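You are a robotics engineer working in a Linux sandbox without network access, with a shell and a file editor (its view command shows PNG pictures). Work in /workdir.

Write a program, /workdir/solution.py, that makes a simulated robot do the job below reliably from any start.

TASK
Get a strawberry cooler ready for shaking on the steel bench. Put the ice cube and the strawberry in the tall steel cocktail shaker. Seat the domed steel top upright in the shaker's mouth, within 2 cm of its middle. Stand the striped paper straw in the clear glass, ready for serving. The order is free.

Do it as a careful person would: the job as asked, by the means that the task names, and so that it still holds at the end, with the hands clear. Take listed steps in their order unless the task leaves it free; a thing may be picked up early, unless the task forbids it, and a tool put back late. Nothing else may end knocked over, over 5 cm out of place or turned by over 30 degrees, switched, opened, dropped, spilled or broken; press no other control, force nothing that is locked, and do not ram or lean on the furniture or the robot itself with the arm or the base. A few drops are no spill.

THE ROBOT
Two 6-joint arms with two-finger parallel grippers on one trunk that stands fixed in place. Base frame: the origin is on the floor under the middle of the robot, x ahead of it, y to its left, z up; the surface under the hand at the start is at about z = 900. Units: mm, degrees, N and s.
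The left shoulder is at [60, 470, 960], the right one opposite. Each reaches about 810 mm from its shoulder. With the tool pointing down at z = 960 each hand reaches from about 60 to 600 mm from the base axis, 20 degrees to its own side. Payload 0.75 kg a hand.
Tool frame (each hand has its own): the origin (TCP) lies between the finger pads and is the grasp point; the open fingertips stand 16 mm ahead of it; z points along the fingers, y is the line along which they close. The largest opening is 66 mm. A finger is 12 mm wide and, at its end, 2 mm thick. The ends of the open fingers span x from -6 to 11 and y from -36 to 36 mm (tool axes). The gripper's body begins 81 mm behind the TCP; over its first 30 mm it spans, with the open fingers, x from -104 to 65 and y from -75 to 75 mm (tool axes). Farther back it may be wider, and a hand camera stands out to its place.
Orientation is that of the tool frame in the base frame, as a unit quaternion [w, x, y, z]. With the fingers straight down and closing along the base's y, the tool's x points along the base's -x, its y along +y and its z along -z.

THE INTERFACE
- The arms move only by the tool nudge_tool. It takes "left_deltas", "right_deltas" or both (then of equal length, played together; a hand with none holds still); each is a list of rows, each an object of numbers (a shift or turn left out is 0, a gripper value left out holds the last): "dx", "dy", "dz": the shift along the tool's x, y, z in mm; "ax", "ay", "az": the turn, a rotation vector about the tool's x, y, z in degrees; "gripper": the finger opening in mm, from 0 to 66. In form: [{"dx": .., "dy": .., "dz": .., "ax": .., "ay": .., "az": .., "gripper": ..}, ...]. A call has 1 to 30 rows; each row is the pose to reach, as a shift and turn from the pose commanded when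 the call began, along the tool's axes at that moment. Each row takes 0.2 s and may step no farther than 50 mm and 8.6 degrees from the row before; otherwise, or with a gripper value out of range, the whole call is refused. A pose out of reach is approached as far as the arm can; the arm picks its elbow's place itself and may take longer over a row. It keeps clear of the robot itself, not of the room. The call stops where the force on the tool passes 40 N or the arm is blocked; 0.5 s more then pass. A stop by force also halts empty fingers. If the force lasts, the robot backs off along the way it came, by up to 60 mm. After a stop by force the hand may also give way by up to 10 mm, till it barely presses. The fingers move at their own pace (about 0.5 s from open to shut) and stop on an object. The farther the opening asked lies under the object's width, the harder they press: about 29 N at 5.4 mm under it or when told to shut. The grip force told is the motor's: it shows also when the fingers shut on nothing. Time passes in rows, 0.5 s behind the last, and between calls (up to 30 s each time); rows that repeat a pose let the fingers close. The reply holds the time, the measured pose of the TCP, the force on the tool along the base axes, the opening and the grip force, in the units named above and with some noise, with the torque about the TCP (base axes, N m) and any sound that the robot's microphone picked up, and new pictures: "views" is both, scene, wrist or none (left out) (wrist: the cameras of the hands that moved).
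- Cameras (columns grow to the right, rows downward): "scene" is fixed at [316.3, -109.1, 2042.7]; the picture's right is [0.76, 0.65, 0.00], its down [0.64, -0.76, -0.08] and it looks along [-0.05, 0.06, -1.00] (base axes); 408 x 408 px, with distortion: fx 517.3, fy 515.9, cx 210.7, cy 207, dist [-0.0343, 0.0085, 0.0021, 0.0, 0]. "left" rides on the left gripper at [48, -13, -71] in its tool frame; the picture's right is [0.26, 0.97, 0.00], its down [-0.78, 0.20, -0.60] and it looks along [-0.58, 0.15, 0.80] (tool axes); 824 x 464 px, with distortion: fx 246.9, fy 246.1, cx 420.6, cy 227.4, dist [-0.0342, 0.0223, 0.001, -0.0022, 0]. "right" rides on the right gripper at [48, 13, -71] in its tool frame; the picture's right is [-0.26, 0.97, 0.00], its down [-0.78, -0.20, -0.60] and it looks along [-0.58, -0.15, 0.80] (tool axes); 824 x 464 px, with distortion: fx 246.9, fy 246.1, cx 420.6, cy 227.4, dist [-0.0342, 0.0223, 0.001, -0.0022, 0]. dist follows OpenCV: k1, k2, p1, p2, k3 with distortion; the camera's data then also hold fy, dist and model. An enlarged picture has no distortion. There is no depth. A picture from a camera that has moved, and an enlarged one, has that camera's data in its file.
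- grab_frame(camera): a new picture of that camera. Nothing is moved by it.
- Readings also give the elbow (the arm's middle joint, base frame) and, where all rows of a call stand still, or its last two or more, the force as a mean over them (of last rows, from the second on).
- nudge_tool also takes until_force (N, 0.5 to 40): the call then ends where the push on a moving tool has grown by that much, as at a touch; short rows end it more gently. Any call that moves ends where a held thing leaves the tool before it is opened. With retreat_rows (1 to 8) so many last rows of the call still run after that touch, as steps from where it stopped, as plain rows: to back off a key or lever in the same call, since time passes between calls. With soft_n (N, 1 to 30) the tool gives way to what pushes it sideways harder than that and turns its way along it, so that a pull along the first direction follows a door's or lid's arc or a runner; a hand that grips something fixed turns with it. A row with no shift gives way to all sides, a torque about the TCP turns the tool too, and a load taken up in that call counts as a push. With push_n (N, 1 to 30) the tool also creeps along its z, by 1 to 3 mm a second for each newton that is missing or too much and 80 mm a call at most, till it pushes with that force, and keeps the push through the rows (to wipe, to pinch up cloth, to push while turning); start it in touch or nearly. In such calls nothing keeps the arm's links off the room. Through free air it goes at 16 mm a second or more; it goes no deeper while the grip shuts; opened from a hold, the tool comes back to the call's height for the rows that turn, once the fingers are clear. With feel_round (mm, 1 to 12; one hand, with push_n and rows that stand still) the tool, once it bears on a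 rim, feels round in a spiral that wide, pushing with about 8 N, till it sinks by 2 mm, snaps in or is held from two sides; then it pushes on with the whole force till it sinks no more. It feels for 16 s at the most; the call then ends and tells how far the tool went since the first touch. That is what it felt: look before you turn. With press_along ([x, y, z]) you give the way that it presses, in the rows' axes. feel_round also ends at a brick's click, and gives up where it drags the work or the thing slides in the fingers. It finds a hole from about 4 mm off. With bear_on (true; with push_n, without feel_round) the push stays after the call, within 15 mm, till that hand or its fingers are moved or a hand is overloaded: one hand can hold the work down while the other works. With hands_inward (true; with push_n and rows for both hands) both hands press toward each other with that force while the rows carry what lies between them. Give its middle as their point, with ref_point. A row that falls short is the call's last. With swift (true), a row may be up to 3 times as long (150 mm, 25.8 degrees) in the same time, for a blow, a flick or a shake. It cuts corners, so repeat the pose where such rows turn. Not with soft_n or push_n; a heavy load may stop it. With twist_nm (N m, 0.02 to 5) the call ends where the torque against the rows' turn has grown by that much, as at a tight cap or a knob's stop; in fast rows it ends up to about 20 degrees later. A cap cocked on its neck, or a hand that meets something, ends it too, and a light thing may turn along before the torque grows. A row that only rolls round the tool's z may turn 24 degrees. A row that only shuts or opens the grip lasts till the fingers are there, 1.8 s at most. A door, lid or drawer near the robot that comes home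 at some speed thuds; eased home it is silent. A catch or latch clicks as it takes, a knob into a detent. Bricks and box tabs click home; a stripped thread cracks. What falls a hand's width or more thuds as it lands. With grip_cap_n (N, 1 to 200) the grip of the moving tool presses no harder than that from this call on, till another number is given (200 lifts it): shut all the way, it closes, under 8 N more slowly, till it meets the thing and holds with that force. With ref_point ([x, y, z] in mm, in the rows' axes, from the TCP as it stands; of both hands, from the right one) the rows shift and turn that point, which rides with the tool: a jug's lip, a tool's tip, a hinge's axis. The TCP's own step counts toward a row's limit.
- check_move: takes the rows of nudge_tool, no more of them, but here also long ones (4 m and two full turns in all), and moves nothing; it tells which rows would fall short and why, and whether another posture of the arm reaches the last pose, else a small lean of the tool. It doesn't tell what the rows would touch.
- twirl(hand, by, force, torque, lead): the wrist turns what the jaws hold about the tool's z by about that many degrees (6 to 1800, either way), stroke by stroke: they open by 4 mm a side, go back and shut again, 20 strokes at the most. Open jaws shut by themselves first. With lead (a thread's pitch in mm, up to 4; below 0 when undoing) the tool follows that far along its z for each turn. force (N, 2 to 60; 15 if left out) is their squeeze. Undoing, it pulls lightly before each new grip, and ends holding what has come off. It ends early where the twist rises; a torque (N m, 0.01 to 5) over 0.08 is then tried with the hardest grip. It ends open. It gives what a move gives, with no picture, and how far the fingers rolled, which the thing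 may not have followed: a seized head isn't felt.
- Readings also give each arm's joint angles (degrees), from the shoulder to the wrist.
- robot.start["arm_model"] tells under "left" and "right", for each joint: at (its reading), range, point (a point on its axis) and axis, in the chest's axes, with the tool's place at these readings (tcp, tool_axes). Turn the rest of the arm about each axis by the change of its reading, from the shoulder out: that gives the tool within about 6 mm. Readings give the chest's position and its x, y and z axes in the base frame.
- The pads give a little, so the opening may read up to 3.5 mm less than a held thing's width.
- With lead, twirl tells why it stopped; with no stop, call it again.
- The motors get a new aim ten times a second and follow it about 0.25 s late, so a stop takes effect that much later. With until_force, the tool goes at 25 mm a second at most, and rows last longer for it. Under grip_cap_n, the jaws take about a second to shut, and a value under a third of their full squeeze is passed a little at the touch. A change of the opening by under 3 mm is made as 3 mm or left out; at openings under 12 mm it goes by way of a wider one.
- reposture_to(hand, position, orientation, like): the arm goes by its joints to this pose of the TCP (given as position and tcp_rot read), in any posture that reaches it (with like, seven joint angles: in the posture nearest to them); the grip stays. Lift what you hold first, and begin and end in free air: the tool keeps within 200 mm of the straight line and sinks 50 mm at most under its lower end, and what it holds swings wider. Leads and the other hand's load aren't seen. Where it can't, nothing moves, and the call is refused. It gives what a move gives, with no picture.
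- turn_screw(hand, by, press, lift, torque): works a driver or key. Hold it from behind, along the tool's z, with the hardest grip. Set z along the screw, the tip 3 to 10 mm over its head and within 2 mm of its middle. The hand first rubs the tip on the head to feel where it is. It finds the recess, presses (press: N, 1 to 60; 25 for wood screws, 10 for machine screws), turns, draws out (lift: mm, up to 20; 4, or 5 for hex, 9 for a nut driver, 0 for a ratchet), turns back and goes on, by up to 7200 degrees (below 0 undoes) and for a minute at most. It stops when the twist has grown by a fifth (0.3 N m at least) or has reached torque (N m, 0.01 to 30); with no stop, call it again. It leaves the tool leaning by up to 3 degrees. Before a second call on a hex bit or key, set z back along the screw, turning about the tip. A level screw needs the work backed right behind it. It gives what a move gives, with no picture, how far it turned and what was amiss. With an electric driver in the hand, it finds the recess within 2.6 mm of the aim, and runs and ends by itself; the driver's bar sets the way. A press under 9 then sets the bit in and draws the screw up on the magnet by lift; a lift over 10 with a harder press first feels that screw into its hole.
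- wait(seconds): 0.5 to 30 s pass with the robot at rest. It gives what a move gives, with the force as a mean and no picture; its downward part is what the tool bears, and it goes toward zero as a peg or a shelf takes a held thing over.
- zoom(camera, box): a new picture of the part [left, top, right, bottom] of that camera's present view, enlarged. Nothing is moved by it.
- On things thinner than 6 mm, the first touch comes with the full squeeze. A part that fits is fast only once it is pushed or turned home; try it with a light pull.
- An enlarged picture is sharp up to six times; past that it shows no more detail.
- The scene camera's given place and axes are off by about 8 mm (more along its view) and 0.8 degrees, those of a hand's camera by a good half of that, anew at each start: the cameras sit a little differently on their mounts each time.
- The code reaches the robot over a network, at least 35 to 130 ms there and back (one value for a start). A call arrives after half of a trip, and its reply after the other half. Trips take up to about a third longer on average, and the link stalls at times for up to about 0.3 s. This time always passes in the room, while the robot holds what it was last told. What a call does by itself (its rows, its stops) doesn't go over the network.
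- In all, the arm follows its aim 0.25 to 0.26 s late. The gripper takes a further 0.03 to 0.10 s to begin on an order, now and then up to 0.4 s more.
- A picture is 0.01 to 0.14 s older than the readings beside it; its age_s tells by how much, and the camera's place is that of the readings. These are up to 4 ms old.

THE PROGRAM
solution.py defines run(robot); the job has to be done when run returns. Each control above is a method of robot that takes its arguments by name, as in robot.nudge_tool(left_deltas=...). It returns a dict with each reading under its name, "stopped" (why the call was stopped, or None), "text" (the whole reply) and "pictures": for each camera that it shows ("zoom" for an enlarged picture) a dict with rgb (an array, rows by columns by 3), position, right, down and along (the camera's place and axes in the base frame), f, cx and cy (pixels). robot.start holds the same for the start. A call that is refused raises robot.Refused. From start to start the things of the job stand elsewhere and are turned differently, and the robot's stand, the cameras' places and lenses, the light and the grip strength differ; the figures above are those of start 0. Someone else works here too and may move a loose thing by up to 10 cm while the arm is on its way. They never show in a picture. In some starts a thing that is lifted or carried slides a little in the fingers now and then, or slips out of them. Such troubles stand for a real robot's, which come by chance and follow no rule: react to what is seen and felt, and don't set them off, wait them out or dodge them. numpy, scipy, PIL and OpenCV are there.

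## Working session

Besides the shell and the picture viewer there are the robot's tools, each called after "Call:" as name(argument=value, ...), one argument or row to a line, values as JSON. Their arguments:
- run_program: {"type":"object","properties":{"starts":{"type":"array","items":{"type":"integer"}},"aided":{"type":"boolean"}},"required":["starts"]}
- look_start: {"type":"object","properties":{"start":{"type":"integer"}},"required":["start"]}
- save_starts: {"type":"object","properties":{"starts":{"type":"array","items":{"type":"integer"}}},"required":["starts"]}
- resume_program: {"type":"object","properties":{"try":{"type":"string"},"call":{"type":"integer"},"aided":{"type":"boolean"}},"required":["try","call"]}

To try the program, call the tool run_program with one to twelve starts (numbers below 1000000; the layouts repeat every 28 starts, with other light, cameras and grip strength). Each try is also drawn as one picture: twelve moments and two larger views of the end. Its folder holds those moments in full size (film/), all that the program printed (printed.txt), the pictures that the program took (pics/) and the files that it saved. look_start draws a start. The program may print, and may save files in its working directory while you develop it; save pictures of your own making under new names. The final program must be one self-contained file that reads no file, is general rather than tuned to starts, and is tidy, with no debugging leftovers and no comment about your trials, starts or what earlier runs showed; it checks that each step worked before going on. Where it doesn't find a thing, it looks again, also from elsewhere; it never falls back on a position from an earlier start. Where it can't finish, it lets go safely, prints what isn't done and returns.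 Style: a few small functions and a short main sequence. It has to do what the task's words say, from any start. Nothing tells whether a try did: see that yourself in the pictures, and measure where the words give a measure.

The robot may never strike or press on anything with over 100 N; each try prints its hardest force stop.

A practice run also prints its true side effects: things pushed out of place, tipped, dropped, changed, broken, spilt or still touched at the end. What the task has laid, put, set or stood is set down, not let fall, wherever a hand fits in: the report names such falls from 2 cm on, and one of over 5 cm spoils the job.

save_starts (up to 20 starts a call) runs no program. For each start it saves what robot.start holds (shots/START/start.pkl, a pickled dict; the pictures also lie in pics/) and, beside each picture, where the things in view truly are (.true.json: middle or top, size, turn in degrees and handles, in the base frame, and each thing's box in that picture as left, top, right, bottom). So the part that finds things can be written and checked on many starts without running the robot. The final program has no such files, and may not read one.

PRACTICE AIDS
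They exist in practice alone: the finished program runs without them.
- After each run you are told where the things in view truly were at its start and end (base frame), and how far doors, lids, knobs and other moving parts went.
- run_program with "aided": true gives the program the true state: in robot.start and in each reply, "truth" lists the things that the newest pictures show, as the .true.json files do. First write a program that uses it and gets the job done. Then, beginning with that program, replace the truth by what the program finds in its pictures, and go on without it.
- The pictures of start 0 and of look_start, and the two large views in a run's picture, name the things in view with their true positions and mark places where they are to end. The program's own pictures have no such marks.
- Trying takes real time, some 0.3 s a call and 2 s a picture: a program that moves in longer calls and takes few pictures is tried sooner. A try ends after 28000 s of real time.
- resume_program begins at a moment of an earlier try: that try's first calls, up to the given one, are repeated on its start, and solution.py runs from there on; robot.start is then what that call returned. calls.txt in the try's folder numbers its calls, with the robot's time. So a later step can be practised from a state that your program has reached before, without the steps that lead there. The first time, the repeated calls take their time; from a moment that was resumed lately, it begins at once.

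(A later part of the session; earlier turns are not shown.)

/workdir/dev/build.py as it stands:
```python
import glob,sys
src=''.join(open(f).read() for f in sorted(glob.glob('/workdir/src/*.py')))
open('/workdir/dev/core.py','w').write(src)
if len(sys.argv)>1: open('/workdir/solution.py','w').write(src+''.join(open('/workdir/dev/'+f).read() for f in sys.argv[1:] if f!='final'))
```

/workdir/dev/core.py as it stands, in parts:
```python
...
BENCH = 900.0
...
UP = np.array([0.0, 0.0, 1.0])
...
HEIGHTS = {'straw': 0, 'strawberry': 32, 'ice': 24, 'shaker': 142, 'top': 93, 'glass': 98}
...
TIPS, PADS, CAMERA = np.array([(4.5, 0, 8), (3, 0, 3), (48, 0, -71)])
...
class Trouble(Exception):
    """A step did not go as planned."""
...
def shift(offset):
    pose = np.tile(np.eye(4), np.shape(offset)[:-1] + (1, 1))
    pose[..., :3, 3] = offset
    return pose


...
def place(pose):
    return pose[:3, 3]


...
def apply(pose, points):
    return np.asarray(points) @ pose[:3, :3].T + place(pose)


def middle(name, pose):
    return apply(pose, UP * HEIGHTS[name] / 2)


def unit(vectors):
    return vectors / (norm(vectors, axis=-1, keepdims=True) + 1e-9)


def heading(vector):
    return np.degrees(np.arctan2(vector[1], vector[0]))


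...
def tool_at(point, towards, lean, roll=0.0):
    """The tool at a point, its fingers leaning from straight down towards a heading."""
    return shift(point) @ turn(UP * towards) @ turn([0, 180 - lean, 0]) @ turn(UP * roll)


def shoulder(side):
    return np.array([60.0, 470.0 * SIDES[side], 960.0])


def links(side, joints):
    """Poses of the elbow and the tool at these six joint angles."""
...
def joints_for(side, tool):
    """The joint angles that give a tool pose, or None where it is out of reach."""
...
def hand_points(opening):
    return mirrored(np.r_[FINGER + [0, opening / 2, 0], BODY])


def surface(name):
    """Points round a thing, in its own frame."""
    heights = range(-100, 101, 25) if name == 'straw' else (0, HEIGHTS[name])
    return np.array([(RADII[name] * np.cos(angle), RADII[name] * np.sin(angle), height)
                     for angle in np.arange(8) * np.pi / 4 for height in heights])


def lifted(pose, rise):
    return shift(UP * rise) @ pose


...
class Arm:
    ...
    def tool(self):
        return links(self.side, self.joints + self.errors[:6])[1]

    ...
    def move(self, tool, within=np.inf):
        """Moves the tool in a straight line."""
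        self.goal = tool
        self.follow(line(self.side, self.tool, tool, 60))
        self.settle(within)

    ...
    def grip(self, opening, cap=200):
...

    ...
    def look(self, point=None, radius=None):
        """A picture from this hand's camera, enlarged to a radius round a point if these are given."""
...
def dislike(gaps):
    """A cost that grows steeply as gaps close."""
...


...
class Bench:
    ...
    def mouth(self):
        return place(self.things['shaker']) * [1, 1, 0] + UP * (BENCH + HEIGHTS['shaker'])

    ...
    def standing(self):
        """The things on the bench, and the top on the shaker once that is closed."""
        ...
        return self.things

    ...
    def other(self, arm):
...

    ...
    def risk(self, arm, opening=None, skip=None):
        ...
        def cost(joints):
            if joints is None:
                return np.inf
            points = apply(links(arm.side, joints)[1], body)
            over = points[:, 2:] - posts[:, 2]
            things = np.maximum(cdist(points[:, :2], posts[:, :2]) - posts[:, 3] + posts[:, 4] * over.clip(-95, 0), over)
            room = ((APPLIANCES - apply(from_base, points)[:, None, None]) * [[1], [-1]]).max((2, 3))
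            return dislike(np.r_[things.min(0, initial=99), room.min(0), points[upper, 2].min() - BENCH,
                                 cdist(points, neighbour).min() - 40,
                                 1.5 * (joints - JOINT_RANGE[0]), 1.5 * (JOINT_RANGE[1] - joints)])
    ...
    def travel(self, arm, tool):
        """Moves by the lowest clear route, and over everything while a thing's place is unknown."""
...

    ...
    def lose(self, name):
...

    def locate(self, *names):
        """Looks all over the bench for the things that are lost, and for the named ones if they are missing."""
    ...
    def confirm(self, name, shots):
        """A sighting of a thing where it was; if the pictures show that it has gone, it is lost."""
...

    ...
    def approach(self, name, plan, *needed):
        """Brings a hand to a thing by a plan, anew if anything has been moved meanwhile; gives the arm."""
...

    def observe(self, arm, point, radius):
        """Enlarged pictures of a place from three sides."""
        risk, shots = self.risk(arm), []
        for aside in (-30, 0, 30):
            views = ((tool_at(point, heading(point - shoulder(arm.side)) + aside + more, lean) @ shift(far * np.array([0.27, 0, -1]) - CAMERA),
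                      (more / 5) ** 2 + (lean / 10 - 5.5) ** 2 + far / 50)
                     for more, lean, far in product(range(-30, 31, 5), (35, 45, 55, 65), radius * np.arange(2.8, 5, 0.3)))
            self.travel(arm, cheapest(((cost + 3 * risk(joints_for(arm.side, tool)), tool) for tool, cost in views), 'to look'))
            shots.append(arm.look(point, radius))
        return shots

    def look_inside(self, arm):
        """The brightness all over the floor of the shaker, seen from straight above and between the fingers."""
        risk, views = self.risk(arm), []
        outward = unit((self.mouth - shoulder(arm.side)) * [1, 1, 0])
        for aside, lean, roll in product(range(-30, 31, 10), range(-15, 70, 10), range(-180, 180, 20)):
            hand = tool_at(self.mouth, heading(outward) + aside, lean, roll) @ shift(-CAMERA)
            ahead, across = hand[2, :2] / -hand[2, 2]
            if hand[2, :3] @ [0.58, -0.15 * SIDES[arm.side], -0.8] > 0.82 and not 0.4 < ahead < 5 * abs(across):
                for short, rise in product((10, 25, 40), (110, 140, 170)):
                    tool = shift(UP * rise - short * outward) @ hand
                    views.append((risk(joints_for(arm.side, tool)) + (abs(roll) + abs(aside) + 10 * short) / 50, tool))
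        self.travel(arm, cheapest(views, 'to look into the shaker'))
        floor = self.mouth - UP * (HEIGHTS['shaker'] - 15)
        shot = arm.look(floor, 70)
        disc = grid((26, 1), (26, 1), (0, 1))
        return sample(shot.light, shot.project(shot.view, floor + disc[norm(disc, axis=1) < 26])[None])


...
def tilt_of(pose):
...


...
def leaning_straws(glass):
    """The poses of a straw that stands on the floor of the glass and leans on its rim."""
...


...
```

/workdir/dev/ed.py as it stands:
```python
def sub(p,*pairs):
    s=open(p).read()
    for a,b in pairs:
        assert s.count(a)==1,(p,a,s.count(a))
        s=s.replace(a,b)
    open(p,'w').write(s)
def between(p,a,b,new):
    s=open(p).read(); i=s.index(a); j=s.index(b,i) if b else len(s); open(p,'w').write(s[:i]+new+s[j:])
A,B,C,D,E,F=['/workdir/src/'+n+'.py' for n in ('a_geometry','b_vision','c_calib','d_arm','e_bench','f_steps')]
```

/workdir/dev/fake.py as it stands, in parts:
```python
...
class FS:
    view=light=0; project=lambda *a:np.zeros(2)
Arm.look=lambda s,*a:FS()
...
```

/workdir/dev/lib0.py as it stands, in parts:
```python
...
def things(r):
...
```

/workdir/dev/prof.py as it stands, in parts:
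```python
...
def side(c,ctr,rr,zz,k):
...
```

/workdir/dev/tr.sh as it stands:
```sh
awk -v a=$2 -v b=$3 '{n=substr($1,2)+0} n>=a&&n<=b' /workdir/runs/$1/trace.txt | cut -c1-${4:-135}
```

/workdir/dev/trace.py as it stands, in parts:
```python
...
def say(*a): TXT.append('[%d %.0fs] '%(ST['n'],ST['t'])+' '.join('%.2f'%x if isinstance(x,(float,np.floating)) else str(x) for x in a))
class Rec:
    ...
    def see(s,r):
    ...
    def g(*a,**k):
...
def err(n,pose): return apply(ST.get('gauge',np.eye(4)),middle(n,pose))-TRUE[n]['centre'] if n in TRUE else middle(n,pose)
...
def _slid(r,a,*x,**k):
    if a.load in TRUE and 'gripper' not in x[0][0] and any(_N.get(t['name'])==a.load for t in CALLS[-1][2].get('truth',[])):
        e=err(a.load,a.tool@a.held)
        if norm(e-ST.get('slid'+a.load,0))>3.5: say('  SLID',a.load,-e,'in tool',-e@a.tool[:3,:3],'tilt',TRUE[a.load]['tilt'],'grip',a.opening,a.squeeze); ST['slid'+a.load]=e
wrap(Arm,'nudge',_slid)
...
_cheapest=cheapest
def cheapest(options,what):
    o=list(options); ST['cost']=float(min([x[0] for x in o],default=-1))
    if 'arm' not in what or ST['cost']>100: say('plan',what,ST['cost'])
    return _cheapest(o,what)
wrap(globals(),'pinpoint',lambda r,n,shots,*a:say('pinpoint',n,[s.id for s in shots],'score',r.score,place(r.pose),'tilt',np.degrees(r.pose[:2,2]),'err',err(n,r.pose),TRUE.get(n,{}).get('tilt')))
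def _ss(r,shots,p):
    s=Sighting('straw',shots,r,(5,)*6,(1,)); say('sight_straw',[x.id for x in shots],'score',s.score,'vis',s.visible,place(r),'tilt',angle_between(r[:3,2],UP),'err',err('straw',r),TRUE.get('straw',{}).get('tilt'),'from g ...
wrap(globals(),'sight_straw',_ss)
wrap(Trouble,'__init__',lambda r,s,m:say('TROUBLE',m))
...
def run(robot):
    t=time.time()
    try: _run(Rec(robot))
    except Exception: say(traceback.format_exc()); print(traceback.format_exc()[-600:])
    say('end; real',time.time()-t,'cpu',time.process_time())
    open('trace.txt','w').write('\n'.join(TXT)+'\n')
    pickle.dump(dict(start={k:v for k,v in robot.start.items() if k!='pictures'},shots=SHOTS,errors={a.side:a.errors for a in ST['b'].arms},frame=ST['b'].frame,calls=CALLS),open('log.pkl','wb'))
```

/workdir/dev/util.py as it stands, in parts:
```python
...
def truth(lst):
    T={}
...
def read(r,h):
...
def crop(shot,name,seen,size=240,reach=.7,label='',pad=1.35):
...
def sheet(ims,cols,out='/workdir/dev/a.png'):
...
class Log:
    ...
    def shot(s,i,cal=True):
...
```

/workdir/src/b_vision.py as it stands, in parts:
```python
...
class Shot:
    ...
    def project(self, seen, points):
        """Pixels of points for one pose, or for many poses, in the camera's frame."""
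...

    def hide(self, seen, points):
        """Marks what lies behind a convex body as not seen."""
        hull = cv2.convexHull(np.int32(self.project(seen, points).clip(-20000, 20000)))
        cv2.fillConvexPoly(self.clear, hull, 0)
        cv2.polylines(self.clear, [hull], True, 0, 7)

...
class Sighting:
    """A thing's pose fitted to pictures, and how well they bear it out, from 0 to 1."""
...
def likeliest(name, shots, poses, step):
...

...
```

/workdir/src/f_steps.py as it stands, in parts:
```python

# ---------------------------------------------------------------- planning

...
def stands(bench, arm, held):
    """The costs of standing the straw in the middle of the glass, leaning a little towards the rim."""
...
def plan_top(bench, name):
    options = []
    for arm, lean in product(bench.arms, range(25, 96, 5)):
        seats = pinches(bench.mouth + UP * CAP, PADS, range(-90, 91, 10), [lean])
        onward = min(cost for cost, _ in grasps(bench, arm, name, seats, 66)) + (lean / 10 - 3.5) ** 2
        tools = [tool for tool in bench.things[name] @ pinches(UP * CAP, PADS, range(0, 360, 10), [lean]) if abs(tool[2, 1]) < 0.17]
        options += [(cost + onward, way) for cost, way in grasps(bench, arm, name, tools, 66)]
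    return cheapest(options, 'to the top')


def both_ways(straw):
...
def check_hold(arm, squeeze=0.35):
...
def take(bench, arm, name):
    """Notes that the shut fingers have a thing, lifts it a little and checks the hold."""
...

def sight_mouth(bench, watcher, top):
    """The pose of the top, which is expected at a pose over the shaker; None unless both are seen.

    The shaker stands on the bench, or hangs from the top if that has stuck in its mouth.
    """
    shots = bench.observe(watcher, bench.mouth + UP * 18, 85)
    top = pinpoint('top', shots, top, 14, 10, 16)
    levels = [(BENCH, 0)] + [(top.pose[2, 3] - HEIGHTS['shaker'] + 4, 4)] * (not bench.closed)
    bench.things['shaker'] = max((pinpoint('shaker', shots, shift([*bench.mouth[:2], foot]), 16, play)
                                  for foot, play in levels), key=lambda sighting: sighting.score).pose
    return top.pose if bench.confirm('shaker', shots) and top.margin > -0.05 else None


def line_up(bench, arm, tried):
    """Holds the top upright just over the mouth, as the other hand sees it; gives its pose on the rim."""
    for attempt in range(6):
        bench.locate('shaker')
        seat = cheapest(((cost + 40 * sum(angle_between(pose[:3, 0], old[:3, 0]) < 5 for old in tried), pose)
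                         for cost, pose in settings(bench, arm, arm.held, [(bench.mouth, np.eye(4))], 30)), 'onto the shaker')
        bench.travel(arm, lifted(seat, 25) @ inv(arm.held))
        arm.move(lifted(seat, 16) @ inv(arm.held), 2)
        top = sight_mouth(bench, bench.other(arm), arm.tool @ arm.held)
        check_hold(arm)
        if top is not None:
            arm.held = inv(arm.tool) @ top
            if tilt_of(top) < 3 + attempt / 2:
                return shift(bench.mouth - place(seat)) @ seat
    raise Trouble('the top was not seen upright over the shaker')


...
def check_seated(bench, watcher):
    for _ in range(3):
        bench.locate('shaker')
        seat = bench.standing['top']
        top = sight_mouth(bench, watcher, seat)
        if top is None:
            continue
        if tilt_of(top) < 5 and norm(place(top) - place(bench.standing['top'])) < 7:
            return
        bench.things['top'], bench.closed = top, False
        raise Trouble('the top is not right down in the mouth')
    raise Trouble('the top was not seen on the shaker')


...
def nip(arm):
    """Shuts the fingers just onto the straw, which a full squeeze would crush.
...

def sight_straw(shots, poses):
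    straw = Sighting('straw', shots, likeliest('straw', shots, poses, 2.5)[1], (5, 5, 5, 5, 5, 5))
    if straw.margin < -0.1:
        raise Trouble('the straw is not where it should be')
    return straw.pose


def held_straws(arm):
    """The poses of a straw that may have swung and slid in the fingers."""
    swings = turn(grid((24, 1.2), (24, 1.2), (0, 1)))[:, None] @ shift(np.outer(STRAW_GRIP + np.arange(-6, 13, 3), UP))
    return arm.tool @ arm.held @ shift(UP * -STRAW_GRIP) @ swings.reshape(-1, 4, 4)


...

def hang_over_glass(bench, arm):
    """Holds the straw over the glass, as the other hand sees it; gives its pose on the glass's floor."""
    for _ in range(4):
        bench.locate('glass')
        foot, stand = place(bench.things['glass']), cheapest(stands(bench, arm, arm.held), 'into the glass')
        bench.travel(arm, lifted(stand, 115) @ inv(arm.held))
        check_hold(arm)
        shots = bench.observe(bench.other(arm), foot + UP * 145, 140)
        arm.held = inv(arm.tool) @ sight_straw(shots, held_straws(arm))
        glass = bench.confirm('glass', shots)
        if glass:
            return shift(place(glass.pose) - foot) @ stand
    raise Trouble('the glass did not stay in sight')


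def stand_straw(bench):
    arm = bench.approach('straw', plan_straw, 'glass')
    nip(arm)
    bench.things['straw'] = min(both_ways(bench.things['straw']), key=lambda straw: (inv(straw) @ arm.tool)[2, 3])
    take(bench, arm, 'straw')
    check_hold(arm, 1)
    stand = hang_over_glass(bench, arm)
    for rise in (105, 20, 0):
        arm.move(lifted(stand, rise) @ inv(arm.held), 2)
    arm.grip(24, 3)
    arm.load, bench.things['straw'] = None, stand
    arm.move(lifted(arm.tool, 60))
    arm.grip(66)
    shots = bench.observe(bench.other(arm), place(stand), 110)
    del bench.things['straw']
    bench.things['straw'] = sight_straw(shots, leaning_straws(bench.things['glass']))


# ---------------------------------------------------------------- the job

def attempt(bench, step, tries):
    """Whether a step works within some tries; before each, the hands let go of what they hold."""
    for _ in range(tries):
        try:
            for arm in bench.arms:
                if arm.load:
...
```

```bash
cd /workdir && cat > dev/press.py <<'E'
import re,glob,sys
for pat in sys.argv[1:]:
  for d in sorted(glob.glob('/workdir/runs/%s*/trace.txt'%pat)):
    out=''
    for l in open(d):
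        v=[[float(x) for x in re.findall(r'-?\d[\d.]*',g)] for g in re.findall(r'\[([^]]*)\]',l)]
        if 'pinpoint top' in l:
            if '|' in out: print(out)
            et=v[-1]; out=''; tilt=v[-2]
        if 'pinpoint shaker' in l and not out: out='%s@%d see(%.1f %.1f %.1f) tilt(%.0f %.0f)'%(d.split('/')[-2].split('start')[1],v[0][0],*[a-b for a,b in zip(et,v[-1])],*tilt)
        if '] press' in l:
            if '|' not in out: out+=' '+re.search(r'h-?\d+ l\d+',l)[0]+' '+l.split()[-3]
            out+=' |%d %d %d t%s'%(*v[4][:2],v[4][2]-107,''.join(l.split()[-2:])) if len(v)>4 else ' |%.1f'%v[2][2]
    if '|' in out: print(out)
E
python3 dev/press.py 040 | cut -c1-190; grep -h "sight_straw" runs/040*/trace.txt | sed -E 's/ +/ /g; s/.*score//; s/vis ([0-9.]*) \[[^]]*\]/\1/' | cut -c1-90; sh dev/tr.sh 040_start48 203 220 | sed -E 's/ +/ /g'
```

```text
44@119 see(-0.7 0.6 0.0) tilt(1 -0) h39 l35 y10 |0 1 11 t10 |0 -1 10 t10 |0 1 6 t10 |0 1 4 t11 |0 1 2 t11 |1 1 1 t11 |0 1 0 t11
46@124 see(0.1 1.6 1.7) tilt(-0 1) h40 l55 y7 |1 -1 9 t00 |1 -2 8 t00 |1 -2 8 t00 |1 -1 4 t10 |0 0 2 t10 |1 0 0 t00 |1 0 0 t00
47@121 see(-0.2 0.8 0.3) tilt(-0 -1) h29 l41 y17 |1 -2 10 t20 |1 -2 10 t20 |2 -1 10 t20 |2 -1 9 t20
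47@144 see(0.5 0.3 1.2) tilt(-1 2) h42 l42 y2 |0 -1 10 t20 |0 1 9 t20 |1 0 8 t31 |1 0 8 t41
47@173 see(0.2 0.4 0.4) tilt(-0 -1) h18 l38 y8 |0 0 11 t10 |0 0 10 t10 |0 0 9 t10 |-1 0 9 t20
47@191 see(1.2 -0.1 -0.3) tilt(0 -1) h47 l37 y11 |-1 0 12 t20 |-2 0 10 t20 |-1 1 8 t20 |0 1 6 t20 |-1 2 4 t21 |0 2 1 t21 |-2 1 1 t20
48@146 see(0.0 -0.6 0.8) tilt(-1 0) h50 l50 y11 |0 0 11 t00 |0 1 10 t00 |0 0 9 t10 |0 1 6 t11 |0 1 5 t11 |0 1 2 t11 |0 1 0 t00
52@140 see(-0.6 1.2 0.6) tilt(-1 -1) h50 l54 y12 |3 -2 11 t10 |3 -3 10 t10 |2 -2 10 t10 |3 -1 9 t10
52@165 see(0.2 0.2 1.3) tilt(0 -0) h40 l54 y2 |-1 1 11 t10 |-1 0 10 t10 |-1 1 8 t10 |0 1 5 t11 |0 1 3 t11 |0 1 1 t10 |0 1 0 t11
53@132 see(-0.1 -1.1 1.1) tilt(0 0) h50 l41 y13 |3 1 11 t10 |2 3 9 t31 |0 2 6 t63 |1 3 6 t63 |1 3 6 t53
53@158 see(3.9 -8.6 -2.9) tilt(1 2) h41 l42 y3 |-4 10 14 t80 |-3 10 12 t70 |-4 10 10 t52 |-2 10 10 t41 |-2 10 10 t41 |-2 10 10 t41 |-1 10 10 t41 |-2 9 10 t51 |-2 9 10 t51 |-1 9 10 t51 |-2 9 
55@121 see(-0.7 0.8 1.6) tilt(-0 -0) h51 l39 y19 |1 -1 10 t10 |1 -1 9 t10 |0 -2 8 t01 |0 0 4 t00 |1 0 2 t00 |1 0 0 t11 |1 1 0 t00 |0 0 0 t00
6@140 see(-0.3 0.5 2.3) tilt(1 0) h40 l45 y10 |1 -1 10 t10 |2 0 10 t10 |3 0 9 t21 |3 0 9 t21
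6@158 see(1.1 -1.0 0.4) tilt(0 0) h50 l46 y22 |-1 1 11 t10 |0 1 10 t20 |0 1 7 t10 |-1 1 6 t11 |-1 1 3 t21 |-1 1 1 t11 |0 2 0 t11
 0.66 2.48 tilt 161.68 err [-2.2 -1.6 1.2] 19 from guess [ 8.1 2.1 -5.8 0.5 3.4 -0.1]
 0.83 2.99 tilt 32.17 err [-1.7 -1.9 1.5] 33 from guess [-18. -26.1 -5. 14.7 6.8 1.9]
 0.75 2.50 tilt 161.47 err [ 1. -2.1 1.8] 19 from guess [ 6.2 2.7 -7.4 1.1 3.7 -0. ]
 0.79 3.00 tilt 32.07 err [-0.3 -1.8 2.3] 33 from guess [-3.4 -5.4 -9.3 -7.6 25.5 -4.2]
 0.78 2.48 tilt 162.68 err [-0.5 -0.6 -0.4] 17 from guess [ 3.2 2.1 -6.1 -0.3 2.2 -0. ]
 0.90 3.00 tilt 31.11 err [-1.4 -1. 0.5] 32 from guess [-23.6 -28.5 -3.7 13.6 6.2 -0.2]
 0.71 2.68 tilt 165.52 err [-0. -1.2 -1.2] 14 from guess [ 0.3 0.4 -2.7 0.3 0.2 0. ]
 0.82 2.60 tilt 166.34 err [-0.3 -2.7 2. ] 14 from guess [ 1.4 2.4 -3.9 0.1 -0.9 5.8]
 0.79 3.00 tilt 31.35 err [-0.3 -1.2 1.2] 32 from guess [ -8.6 -18.8 -5.9 3.7 19.9 -0.7]
 0.76 2.35 tilt 164.23 err [-0.9 0.4 0. ] 16 from guess [ 0.4 -2.4 -2.7 0.8 -0.2 0. ]
 0.52 2.91 tilt 32.74 err [-0.7 0.4 -0.6] 32 from guess [-56.5 10.8 -20. -27.2 -34.9 3.5]
 0.65 2.57 tilt 165.24 err [0.2 0.6 0.5] 15 from guess [-0.3 0.2 -4.6 -0.3 -0.3 -0. ]
 0.63 2.98 tilt 32.38 err [-0. 0.2 0.1] 33 from guess [-14. -24.4 -6.5 10.5 14.7 -2.1]
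 0.90 2.59 tilt 164.92 err [-0.8 -0.8 0.6] 15 from guess [-2.1 2.8 -5.5 0.6 0.6 0. ]
 0.87 3.00 tilt 31.54 err [-1.1 -0.4 0.6] 32 from guess [-3.4 -8.6 -7.9 -3.8 23.6 -3.4]
[203 421s] move left [ 455. 222. 1199.] h-50 l90 off [ 0.7 1.6 -0.2] [6.5, -2.9, 5.8]
[206 427s] move left [ 455. 222. 1114.] h-50 l90 off [-0. 0.3 -0.6] [-11.5, 6.6, -2.5]
[207 428s] move left [ 455. 222. 1094.] h-50 l90 off [1.4 0.5 2. ] [3.3, -0.5, 7.7]
[208 430s] grip left 24 -> 24.20 0.20
[209 432s] move left [ 456. 222. 1156.] h-50 l90 off [ 1.5 -1.4 -3.8] [1.1, 1.3, -10.7]
[210 434s] grip left 66 -> 66.00 0.10
[210 434s] plan to look 7.28
[212 444s] travel right [ 274. 89. 1079.] h28 l65 off [ 0.7 -0.8 -5.4] cost 82.30
[214 444s] plan to look 7.62
[215 448s] travel right [ 363. 15. 1118.] h58 l55 off [-0.3 -0.1 3.1] cost 9.84
[217 448s] plan to look 9.28
[218 453s] travel right [ 466. -114. 1153.] h88 l55 off [-0.9 -1.2 7.5] cost 23.12
[220 453s] TROUBLE the straw is not where it should be
```

```bash
cd /workdir && grep -E "find ice|LOST|survey" runs/040_start48/trace.txt | head -5 | cut -c1-150; cat > dev/t.py <<'E'
from util import *
import re
for d,c0,c1 in (('040_start52',140,152),('040_start53',132,143),('040_start6',140,147),('040_start47',121,131)):
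    L=Log(d); a=[e for e in L.L['shots'] if e['call']<=c0][-1]['arms'][0]; o=[]; e0=None
    for i in range(c0-2,c1):
        r=L.calls[i][2]
        if 'right_position' in r: q=read(r,'right'); tool=links('right',q+L.err['right'][:6])[1]
        elif e0 is None: tool=a[1]
        t=[t for t in r['truth'] if t['name']=='shaker top'][0]; e=t['centre']-middle('top',tool@a[3]); e0=e if e0 is None else e0; o.append('%.1f,%.1f'%tuple((e-e0)[:2]))
    print(d,*o)
L=Log('040_start48'); ids=[i for i,e in enumerate(L.L['shots']) if 212<e['call']<=220][1::2]; S=[L.shot(i) for i in ids]; print(S[0].truth['straw'])
P=leaning_straws(S[0].things['glass']); g=likeliest('straw',S,P,2.5); s=Sighting('straw',S,g[1],(5,)*6); print(g[0],place(g[1]),s.score,s.visible,place(s.pose),tilt_of(s.pose),place(S[0].things['glass']))
sheet([crop(x,'straw',x.view@s.pose,380) for x in S],3)
E
python3 dev/t.py
```

```text
[36 94s] find ice [14, 15, 16] score 0.87 vis 9.02 err [0.8 1.3 1.2] tilt 0 0
[36 94s] survey [  0.   -0.1   0.1   0.8  -0.3   2.2   3.7   5.8 -12.   -0.5   0.1   0.1] [-1.  -0.1  0.2  1.7  1.4 -3.2  0.5  0.4  6.1  0.1  0.2  0.3
[45 111s] LOST ice [19] score 0.04 vis 1.00 err [ 8.2 63.6  1.3]
[49 121s] find ice [20, 21] score 0.98 vis 1.00 err [-0.4 -0.1 -0. ] tilt 0 0
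[51 127s] find ice [20, 21, 22] score 0.98 vis 1.00 err [-0.4 -0.1 -0. ] tilt 0 0
040_start52 0.0,0.0 0.0,0.0 1.0,-0.3 0.2,-0.5 0.4,-0.5 0.8,-0.7 0.1,0.5 0.6,0.0 0.9,-0.2 0.8,-0.1 0.7,0.0 0.7,-0.5 0.3,-0.3 0.6,-0.6
040_start53 0.0,0.0 0.0,0.0 0.6,0.2 -0.4,0.1 -0.4,-0.1 -0.1,-0.1 0.4,-0.4 -0.3,-0.5 0.4,-0.3 0.6,0.2 -0.4,-0.6 0.4,0.2 0.7,0.6
040_start6 0.0,0.0 0.0,0.0 -0.2,0.1 -0.2,-0.1 0.3,-0.4 -0.2,-0.4 -0.1,-1.3 -0.2,-1.3 0.7,-0.8
040_start47 0.0,0.0 0.0,0.0 -0.2,0.8 -0.3,0.2 -0.5,0.0 -0.6,1.1 -0.6,0.3 -0.3,1.1 -0.3,0.6 -0.8,1.1 -0.1,0.3 -1.0,0.5
{'name': 'paper straw', 'centre': [478.0, 197.0, 1000.0], 'size': [8.0, 8.0, 200.0], 'yaw': 42.0, 'tilt': 31, 'foot_top_z': [912.0, 1088.0]}
1.4785578 [485.7 209.6 998.8] 0.386101727312793 2.99375 [483.1 203.8 999.4] 31.047816503105693 [492.6 177.3 899.6]
```

View /workdir/dev/a.png

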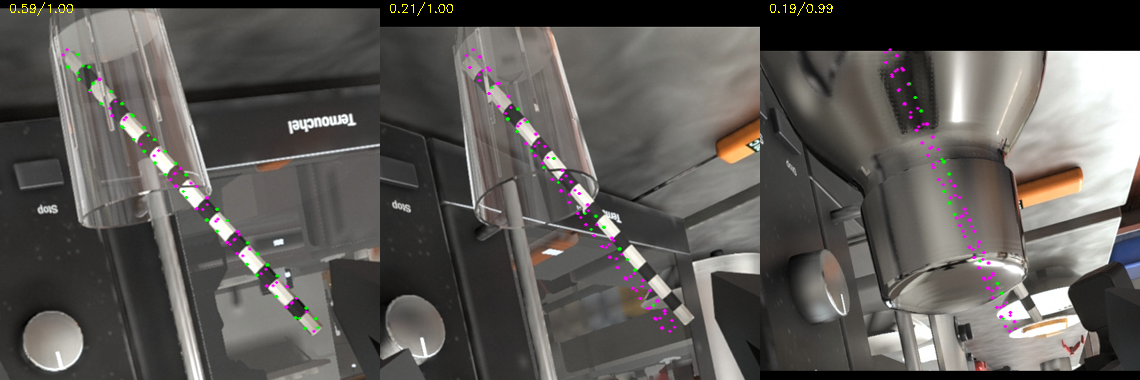

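```bash
cd /workdir && cat > dev/t.py <<'E'
from ed import *
sub(E,('''def cheapest(''','''def clearances(points, posts):
    """How near some points come to each post."""
    over = points[:, 2:] - posts[:, 2]
    beside = cdist(points[:, :2], posts[:, :2]) - posts[:, 3] + posts[:, 4] * over.clip(-95, 0)
    return np.maximum(beside, over).min(0)


def cheapest('''),
('''            over = points[:, 2:] - posts[:, 2]
            things = np.maximum(cdist(points[:, :2], posts[:, :2]) - posts[:, 3] + posts[:, 4] * over.clip(-95, 0), over)
''',''),('things.min(0, initial=99)','clearances(points, posts)'),
("return place(self.things['shaker']) * [1, 1, 0] + UP * (BENCH + HEIGHTS['shaker'])",
 "return np.r_[apply(self.things['shaker'], UP * HEIGHTS['shaker'])[:2], BENCH + HEIGHTS['shaker']]"))
between(E,'    def observe','    def look_inside','''    def viewpoints(self, arm, point, radius, aside):
        """The costs of tool poses from which the camera has a free view of a place, from about one side."""
        risk, posts = self.risk(arm), self.posts('straw')
        posts = posts[norm(posts[:, :2] - point[:2], axis=1) > 30]
        for more, lean, far in product(range(-40, 41, 5), (35, 45, 55, 65), radius * np.arange(2.8, 5, 0.3)):
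            tool = tool_at(point, heading(point - shoulder(arm.side)) + aside + more, lean) @ shift([0.27 * far, 0, -far] - CAMERA)
            blocked = dislike(clearances(np.linspace(apply(tool, CAMERA), point, 20), posts) / 3) / 2
            yield 3 * risk(joints_for(arm.side, tool)) + blocked + (more / 5) ** 2 + (lean / 10 - 5.5) ** 2 + far / 50, tool

    def observe(self, arm, point, radius, attempt):
        """Enlarged pictures of a place from three sides, which differ from one attempt to the next."""
        shots = []
        for aside in np.array([-30, 0, 30]) + (0, -12, 12)[attempt % 3]:
            self.travel(arm, cheapest(self.viewpoints(arm, point, radius, aside), 'to look'))
            shot = arm.look(point, radius)
            for name, pose in self.standing.items():
                if name != 'straw' and (place(pose) - point)[:2] @ unit((place(arm.tool) - point)[:2]) > 30:
                    shot.hide(shot.view @ pose, surface(name))
            shots.append(shot)
        return shots

''')
sub(F,("if abs(tool[2, 1]) < 0.17]","\n                 if apply(tool, hand_points(66))[:, 2].min() > BENCH + 3]"),("[lean]) \n","[lean])\n"),
("def sight_mouth(bench, watcher, top):","def sight_mouth(bench, watcher, top, attempt):"),("UP * 18, 85)","UP * 18, 85, attempt)"),
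("top.margin > -0.05","top.margin > 0.1 - attempt / 50"),
("bench.other(arm), arm.tool @ arm.held)","bench.other(arm), arm.tool @ arm.held, attempt)"),
('''    for _ in range(3):
        bench.locate('shaker')
        seat = bench.standing['top']
        top = sight_mouth(bench, watcher, seat)
''','''    for attempt in range(6):
        bench.locate('shaker')
        top = sight_mouth(bench, watcher, bench.standing['top'], attempt)
'''))
between(F,'def sight_straw','def held_straws','''def sight_straw(shots, poses):
    """The pose of the straw, which is expected near one of many poses; None unless it is seen."""
    straw = Sighting('straw', shots, likeliest('straw', shots, poses, 2.5)[1], (5, 5, 5, 5, 5, 5))
    return straw.pose if straw.margin > -0.1 else None


''')
between(F,'def hang_over_glass','# -------','''def hang_over_glass(bench, arm):
    """Holds the straw over the glass, as the other hand sees it; gives its pose on the glass's floor."""
    for attempt in range(4):
        bench.locate('glass')
        foot, stand = place(bench.things['glass']), cheapest(stands(bench, arm, arm.held), 'into the glass')
        bench.travel(arm, lifted(stand, 115) @ inv(arm.held))
        shots = bench.observe(bench.other(arm), foot + UP * 145, 140, attempt)
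        check_hold(arm)
        straw, glass = sight_straw(shots, held_straws(arm)), bench.confirm('glass', shots)
        if glass and straw is not None:
            arm.held = inv(arm.tool) @ straw
            return shift(place(glass.pose) - foot) @ stand
    raise Trouble('the straw was not seen over the glass')


def carry_to_glass(bench):
    arm = bench.approach('straw', plan_straw, 'glass')
    nip(arm)
    bench.things['straw'] = min(both_ways(bench.things['straw']), key=lambda straw: (inv(straw) @ arm.tool)[2, 3])
    take(bench, arm, 'straw')
    check_hold(arm, 1)
    stand = hang_over_glass(bench, arm)
    for rise in (105, 20, 0):
        arm.move(lifted(stand, rise) @ inv(arm.held), 2)
    arm.grip(24, 3)
    arm.load, bench.things['straw'] = None, stand
    arm.move(lifted(arm.tool, 60))
    arm.grip(66)
    return arm


def stand_straw(bench):
    bench.locate('glass')
    watcher = bench.other(carry_to_glass(bench)) if 'straw' in bench.things else bench.arms[0]
    glass = bench.things['glass']
    for attempt in range(3):
        if sight_straw(bench.observe(watcher, apply(glass, UP * 110), 110, attempt), leaning_straws(glass)) is not None:
            return
    bench.lose('straw')
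    raise Trouble('the straw was not seen in the glass')


''')
sub('/workdir/dev/trace.py',("def _ss(r,shots,p):\n","def _ss(r,shots,p):\n    if r is None: return say('sight_straw LOST',[x.id for x in shots])\n"),
("'cpu',time.process_time())","'cpu',time.process_time(),'MB',__import__('resource').getrusage(0).ru_maxrss//1024)"),
("norm(e-ST.get('slid'+a.load,0))>3.5","norm(e-ST.get('slid'+a.load,0))>(9 if a.load=='straw' else 5)"))
E
python3 dev/t.py; grep -n "attempt" src/f_steps.py | head -30; python3 dev/fake.py 20 12 23
```

```text
163:def sight_mouth(bench, watcher, top, attempt):
168:    shots = bench.observe(watcher, bench.mouth + UP * 18, 85, attempt)
173:    return top.pose if bench.confirm('shaker', shots) and top.margin > 0.1 - attempt / 50 else None
178:    for attempt in range(6):
184:        top = sight_mouth(bench, bench.other(arm), arm.tool @ arm.held, attempt)
188:            if tilt_of(top) < 3 + attempt / 2:
209:    for attempt in range(6):
211:        top = sight_mouth(bench, watcher, bench.standing['top'], attempt)
283:    for attempt in range(4):
287:        shots = bench.observe(bench.other(arm), foot + UP * 145, 140, attempt)
316:    for attempt in range(3):
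317:        if sight_straw(bench.observe(watcher, apply(glass, UP * 110), 110, attempt), leaning_straws(glass)) is not None:
325:def attempt(bench, step, tries):
346:    ready = attempt(bench, Bench.survey, 2)
350:        if not (ready and attempt(bench, step, 4)):
352:    if not attempt(bench, clear_hands, 2):Traceback (most recent call last):
  File "/workdir/dev/fake.py", line 66, in <module>
    core.run(r); core.attempt=_a
    ~~~~~~~~^^^
  File "/workdir/dev/core.py", line 1222, in run
    if not (ready and attempt(bench, step, 4)):
                      ~~~~~~~^^^^^^^^^^^^^^^^
  File "/workdir/dev/fake.py", line 65, in <lambda>
    _a=core.attempt; core.attempt=lambda b,s,n:_a(b,s,1)
                                               ~~^^^^^^^
  File "/workdir/dev/core.py", line 1204, in attempt
    step(bench)
    ~~~~^^^^^^^
  File "/workdir/dev/core.py", line 1101, in seat_top
    seats.append(line_up(bench, arm, seats))
                 ~~~~~~~^^^^^^^^^^^^^^^^^^^
  File "/workdir/dev/core.py", line 1056, in line_up
    top = sight_mouth(bench, bench.other(arm), arm.tool @ arm.held, attempt)
  File "/workdir/dev/core.py", line 1040, in sight_mouth
    shots = bench.observe(watcher, bench.mouth + UP * 18, 85, attempt)
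  File "/workdir/dev/core.py", line 853, in observe
    shot.hide(shot.view @ pose, surface(name))
    ^^^^^^^^^
AttributeError: 'FS' object has no attribute 'hide'
```

```bash
cd /workdir && cat > dev/t.py <<'E'
from ed import *
s=open(F).read().replace('attempt(bench','succeeds(bench'); open(F,'w').write(s)
sub(B,('''        hull = cv2.convexHull(np.int32(self.project(seen, points).clip(-20000, 20000)))
''','''        before_lens = np.maximum(apply(seen, points), [-np.inf, -np.inf, 10])
        hull = cv2.convexHull(np.int32(self.project(np.eye(4), before_lens).clip(-20000, 20000)))
'''))
p='/workdir/dev/fake.py'; s=open(p).read().replace('core.attempt','core.succeeds').replace('view=light=0;','view=light=np.eye(4); hide=lambda *a:0;'); open(p,'w').write(s)
E
python3 dev/t.py; python3 dev/fake.py 20 12 23;  python3 dev/build.py trace.py
```

```text
20  16 shots [90s] ice:8(h27 l20)e126 haker:8(h50 l40)e70d5 in:6 berry:8(h43 l20)e111 haker:8(h50 l40)e70d5 in:6 top:5(h1 l50)e117 haker:0(h50 l50)e72 strawL:9(h0 l15)e88 glass:1(h-50 l90)e129 296s [-45, -51, -99, -53]
12  16 shots [91s] ice:4(h61 l30)e128 haker:0(h50 l25)e76d12 in:5 berry:9(h27 l35)e109 haker:0(h50 l25)e76d12 in:5 top:1(h30 l35)e139 haker:0(h50 l35)e75 strawL:11(h1 l15)e85 glass:1(h-30 l90)e143 287s [-65, -64, -99, -65]
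23  16 shots [85s] ice:74(h7 l20)e99 haker:73(h40 l60)e54d-2 in:18 berry:151(h55 l50)e51 haker:73(h40 l60)e54d-2 in:18 top:27(h14 l75)e108 haker:9(h30 l75)e61 strawL:7(h0 l15)e74 glass:1(h-10 l90)e106 305s [-65, -62, -99, -56]
```

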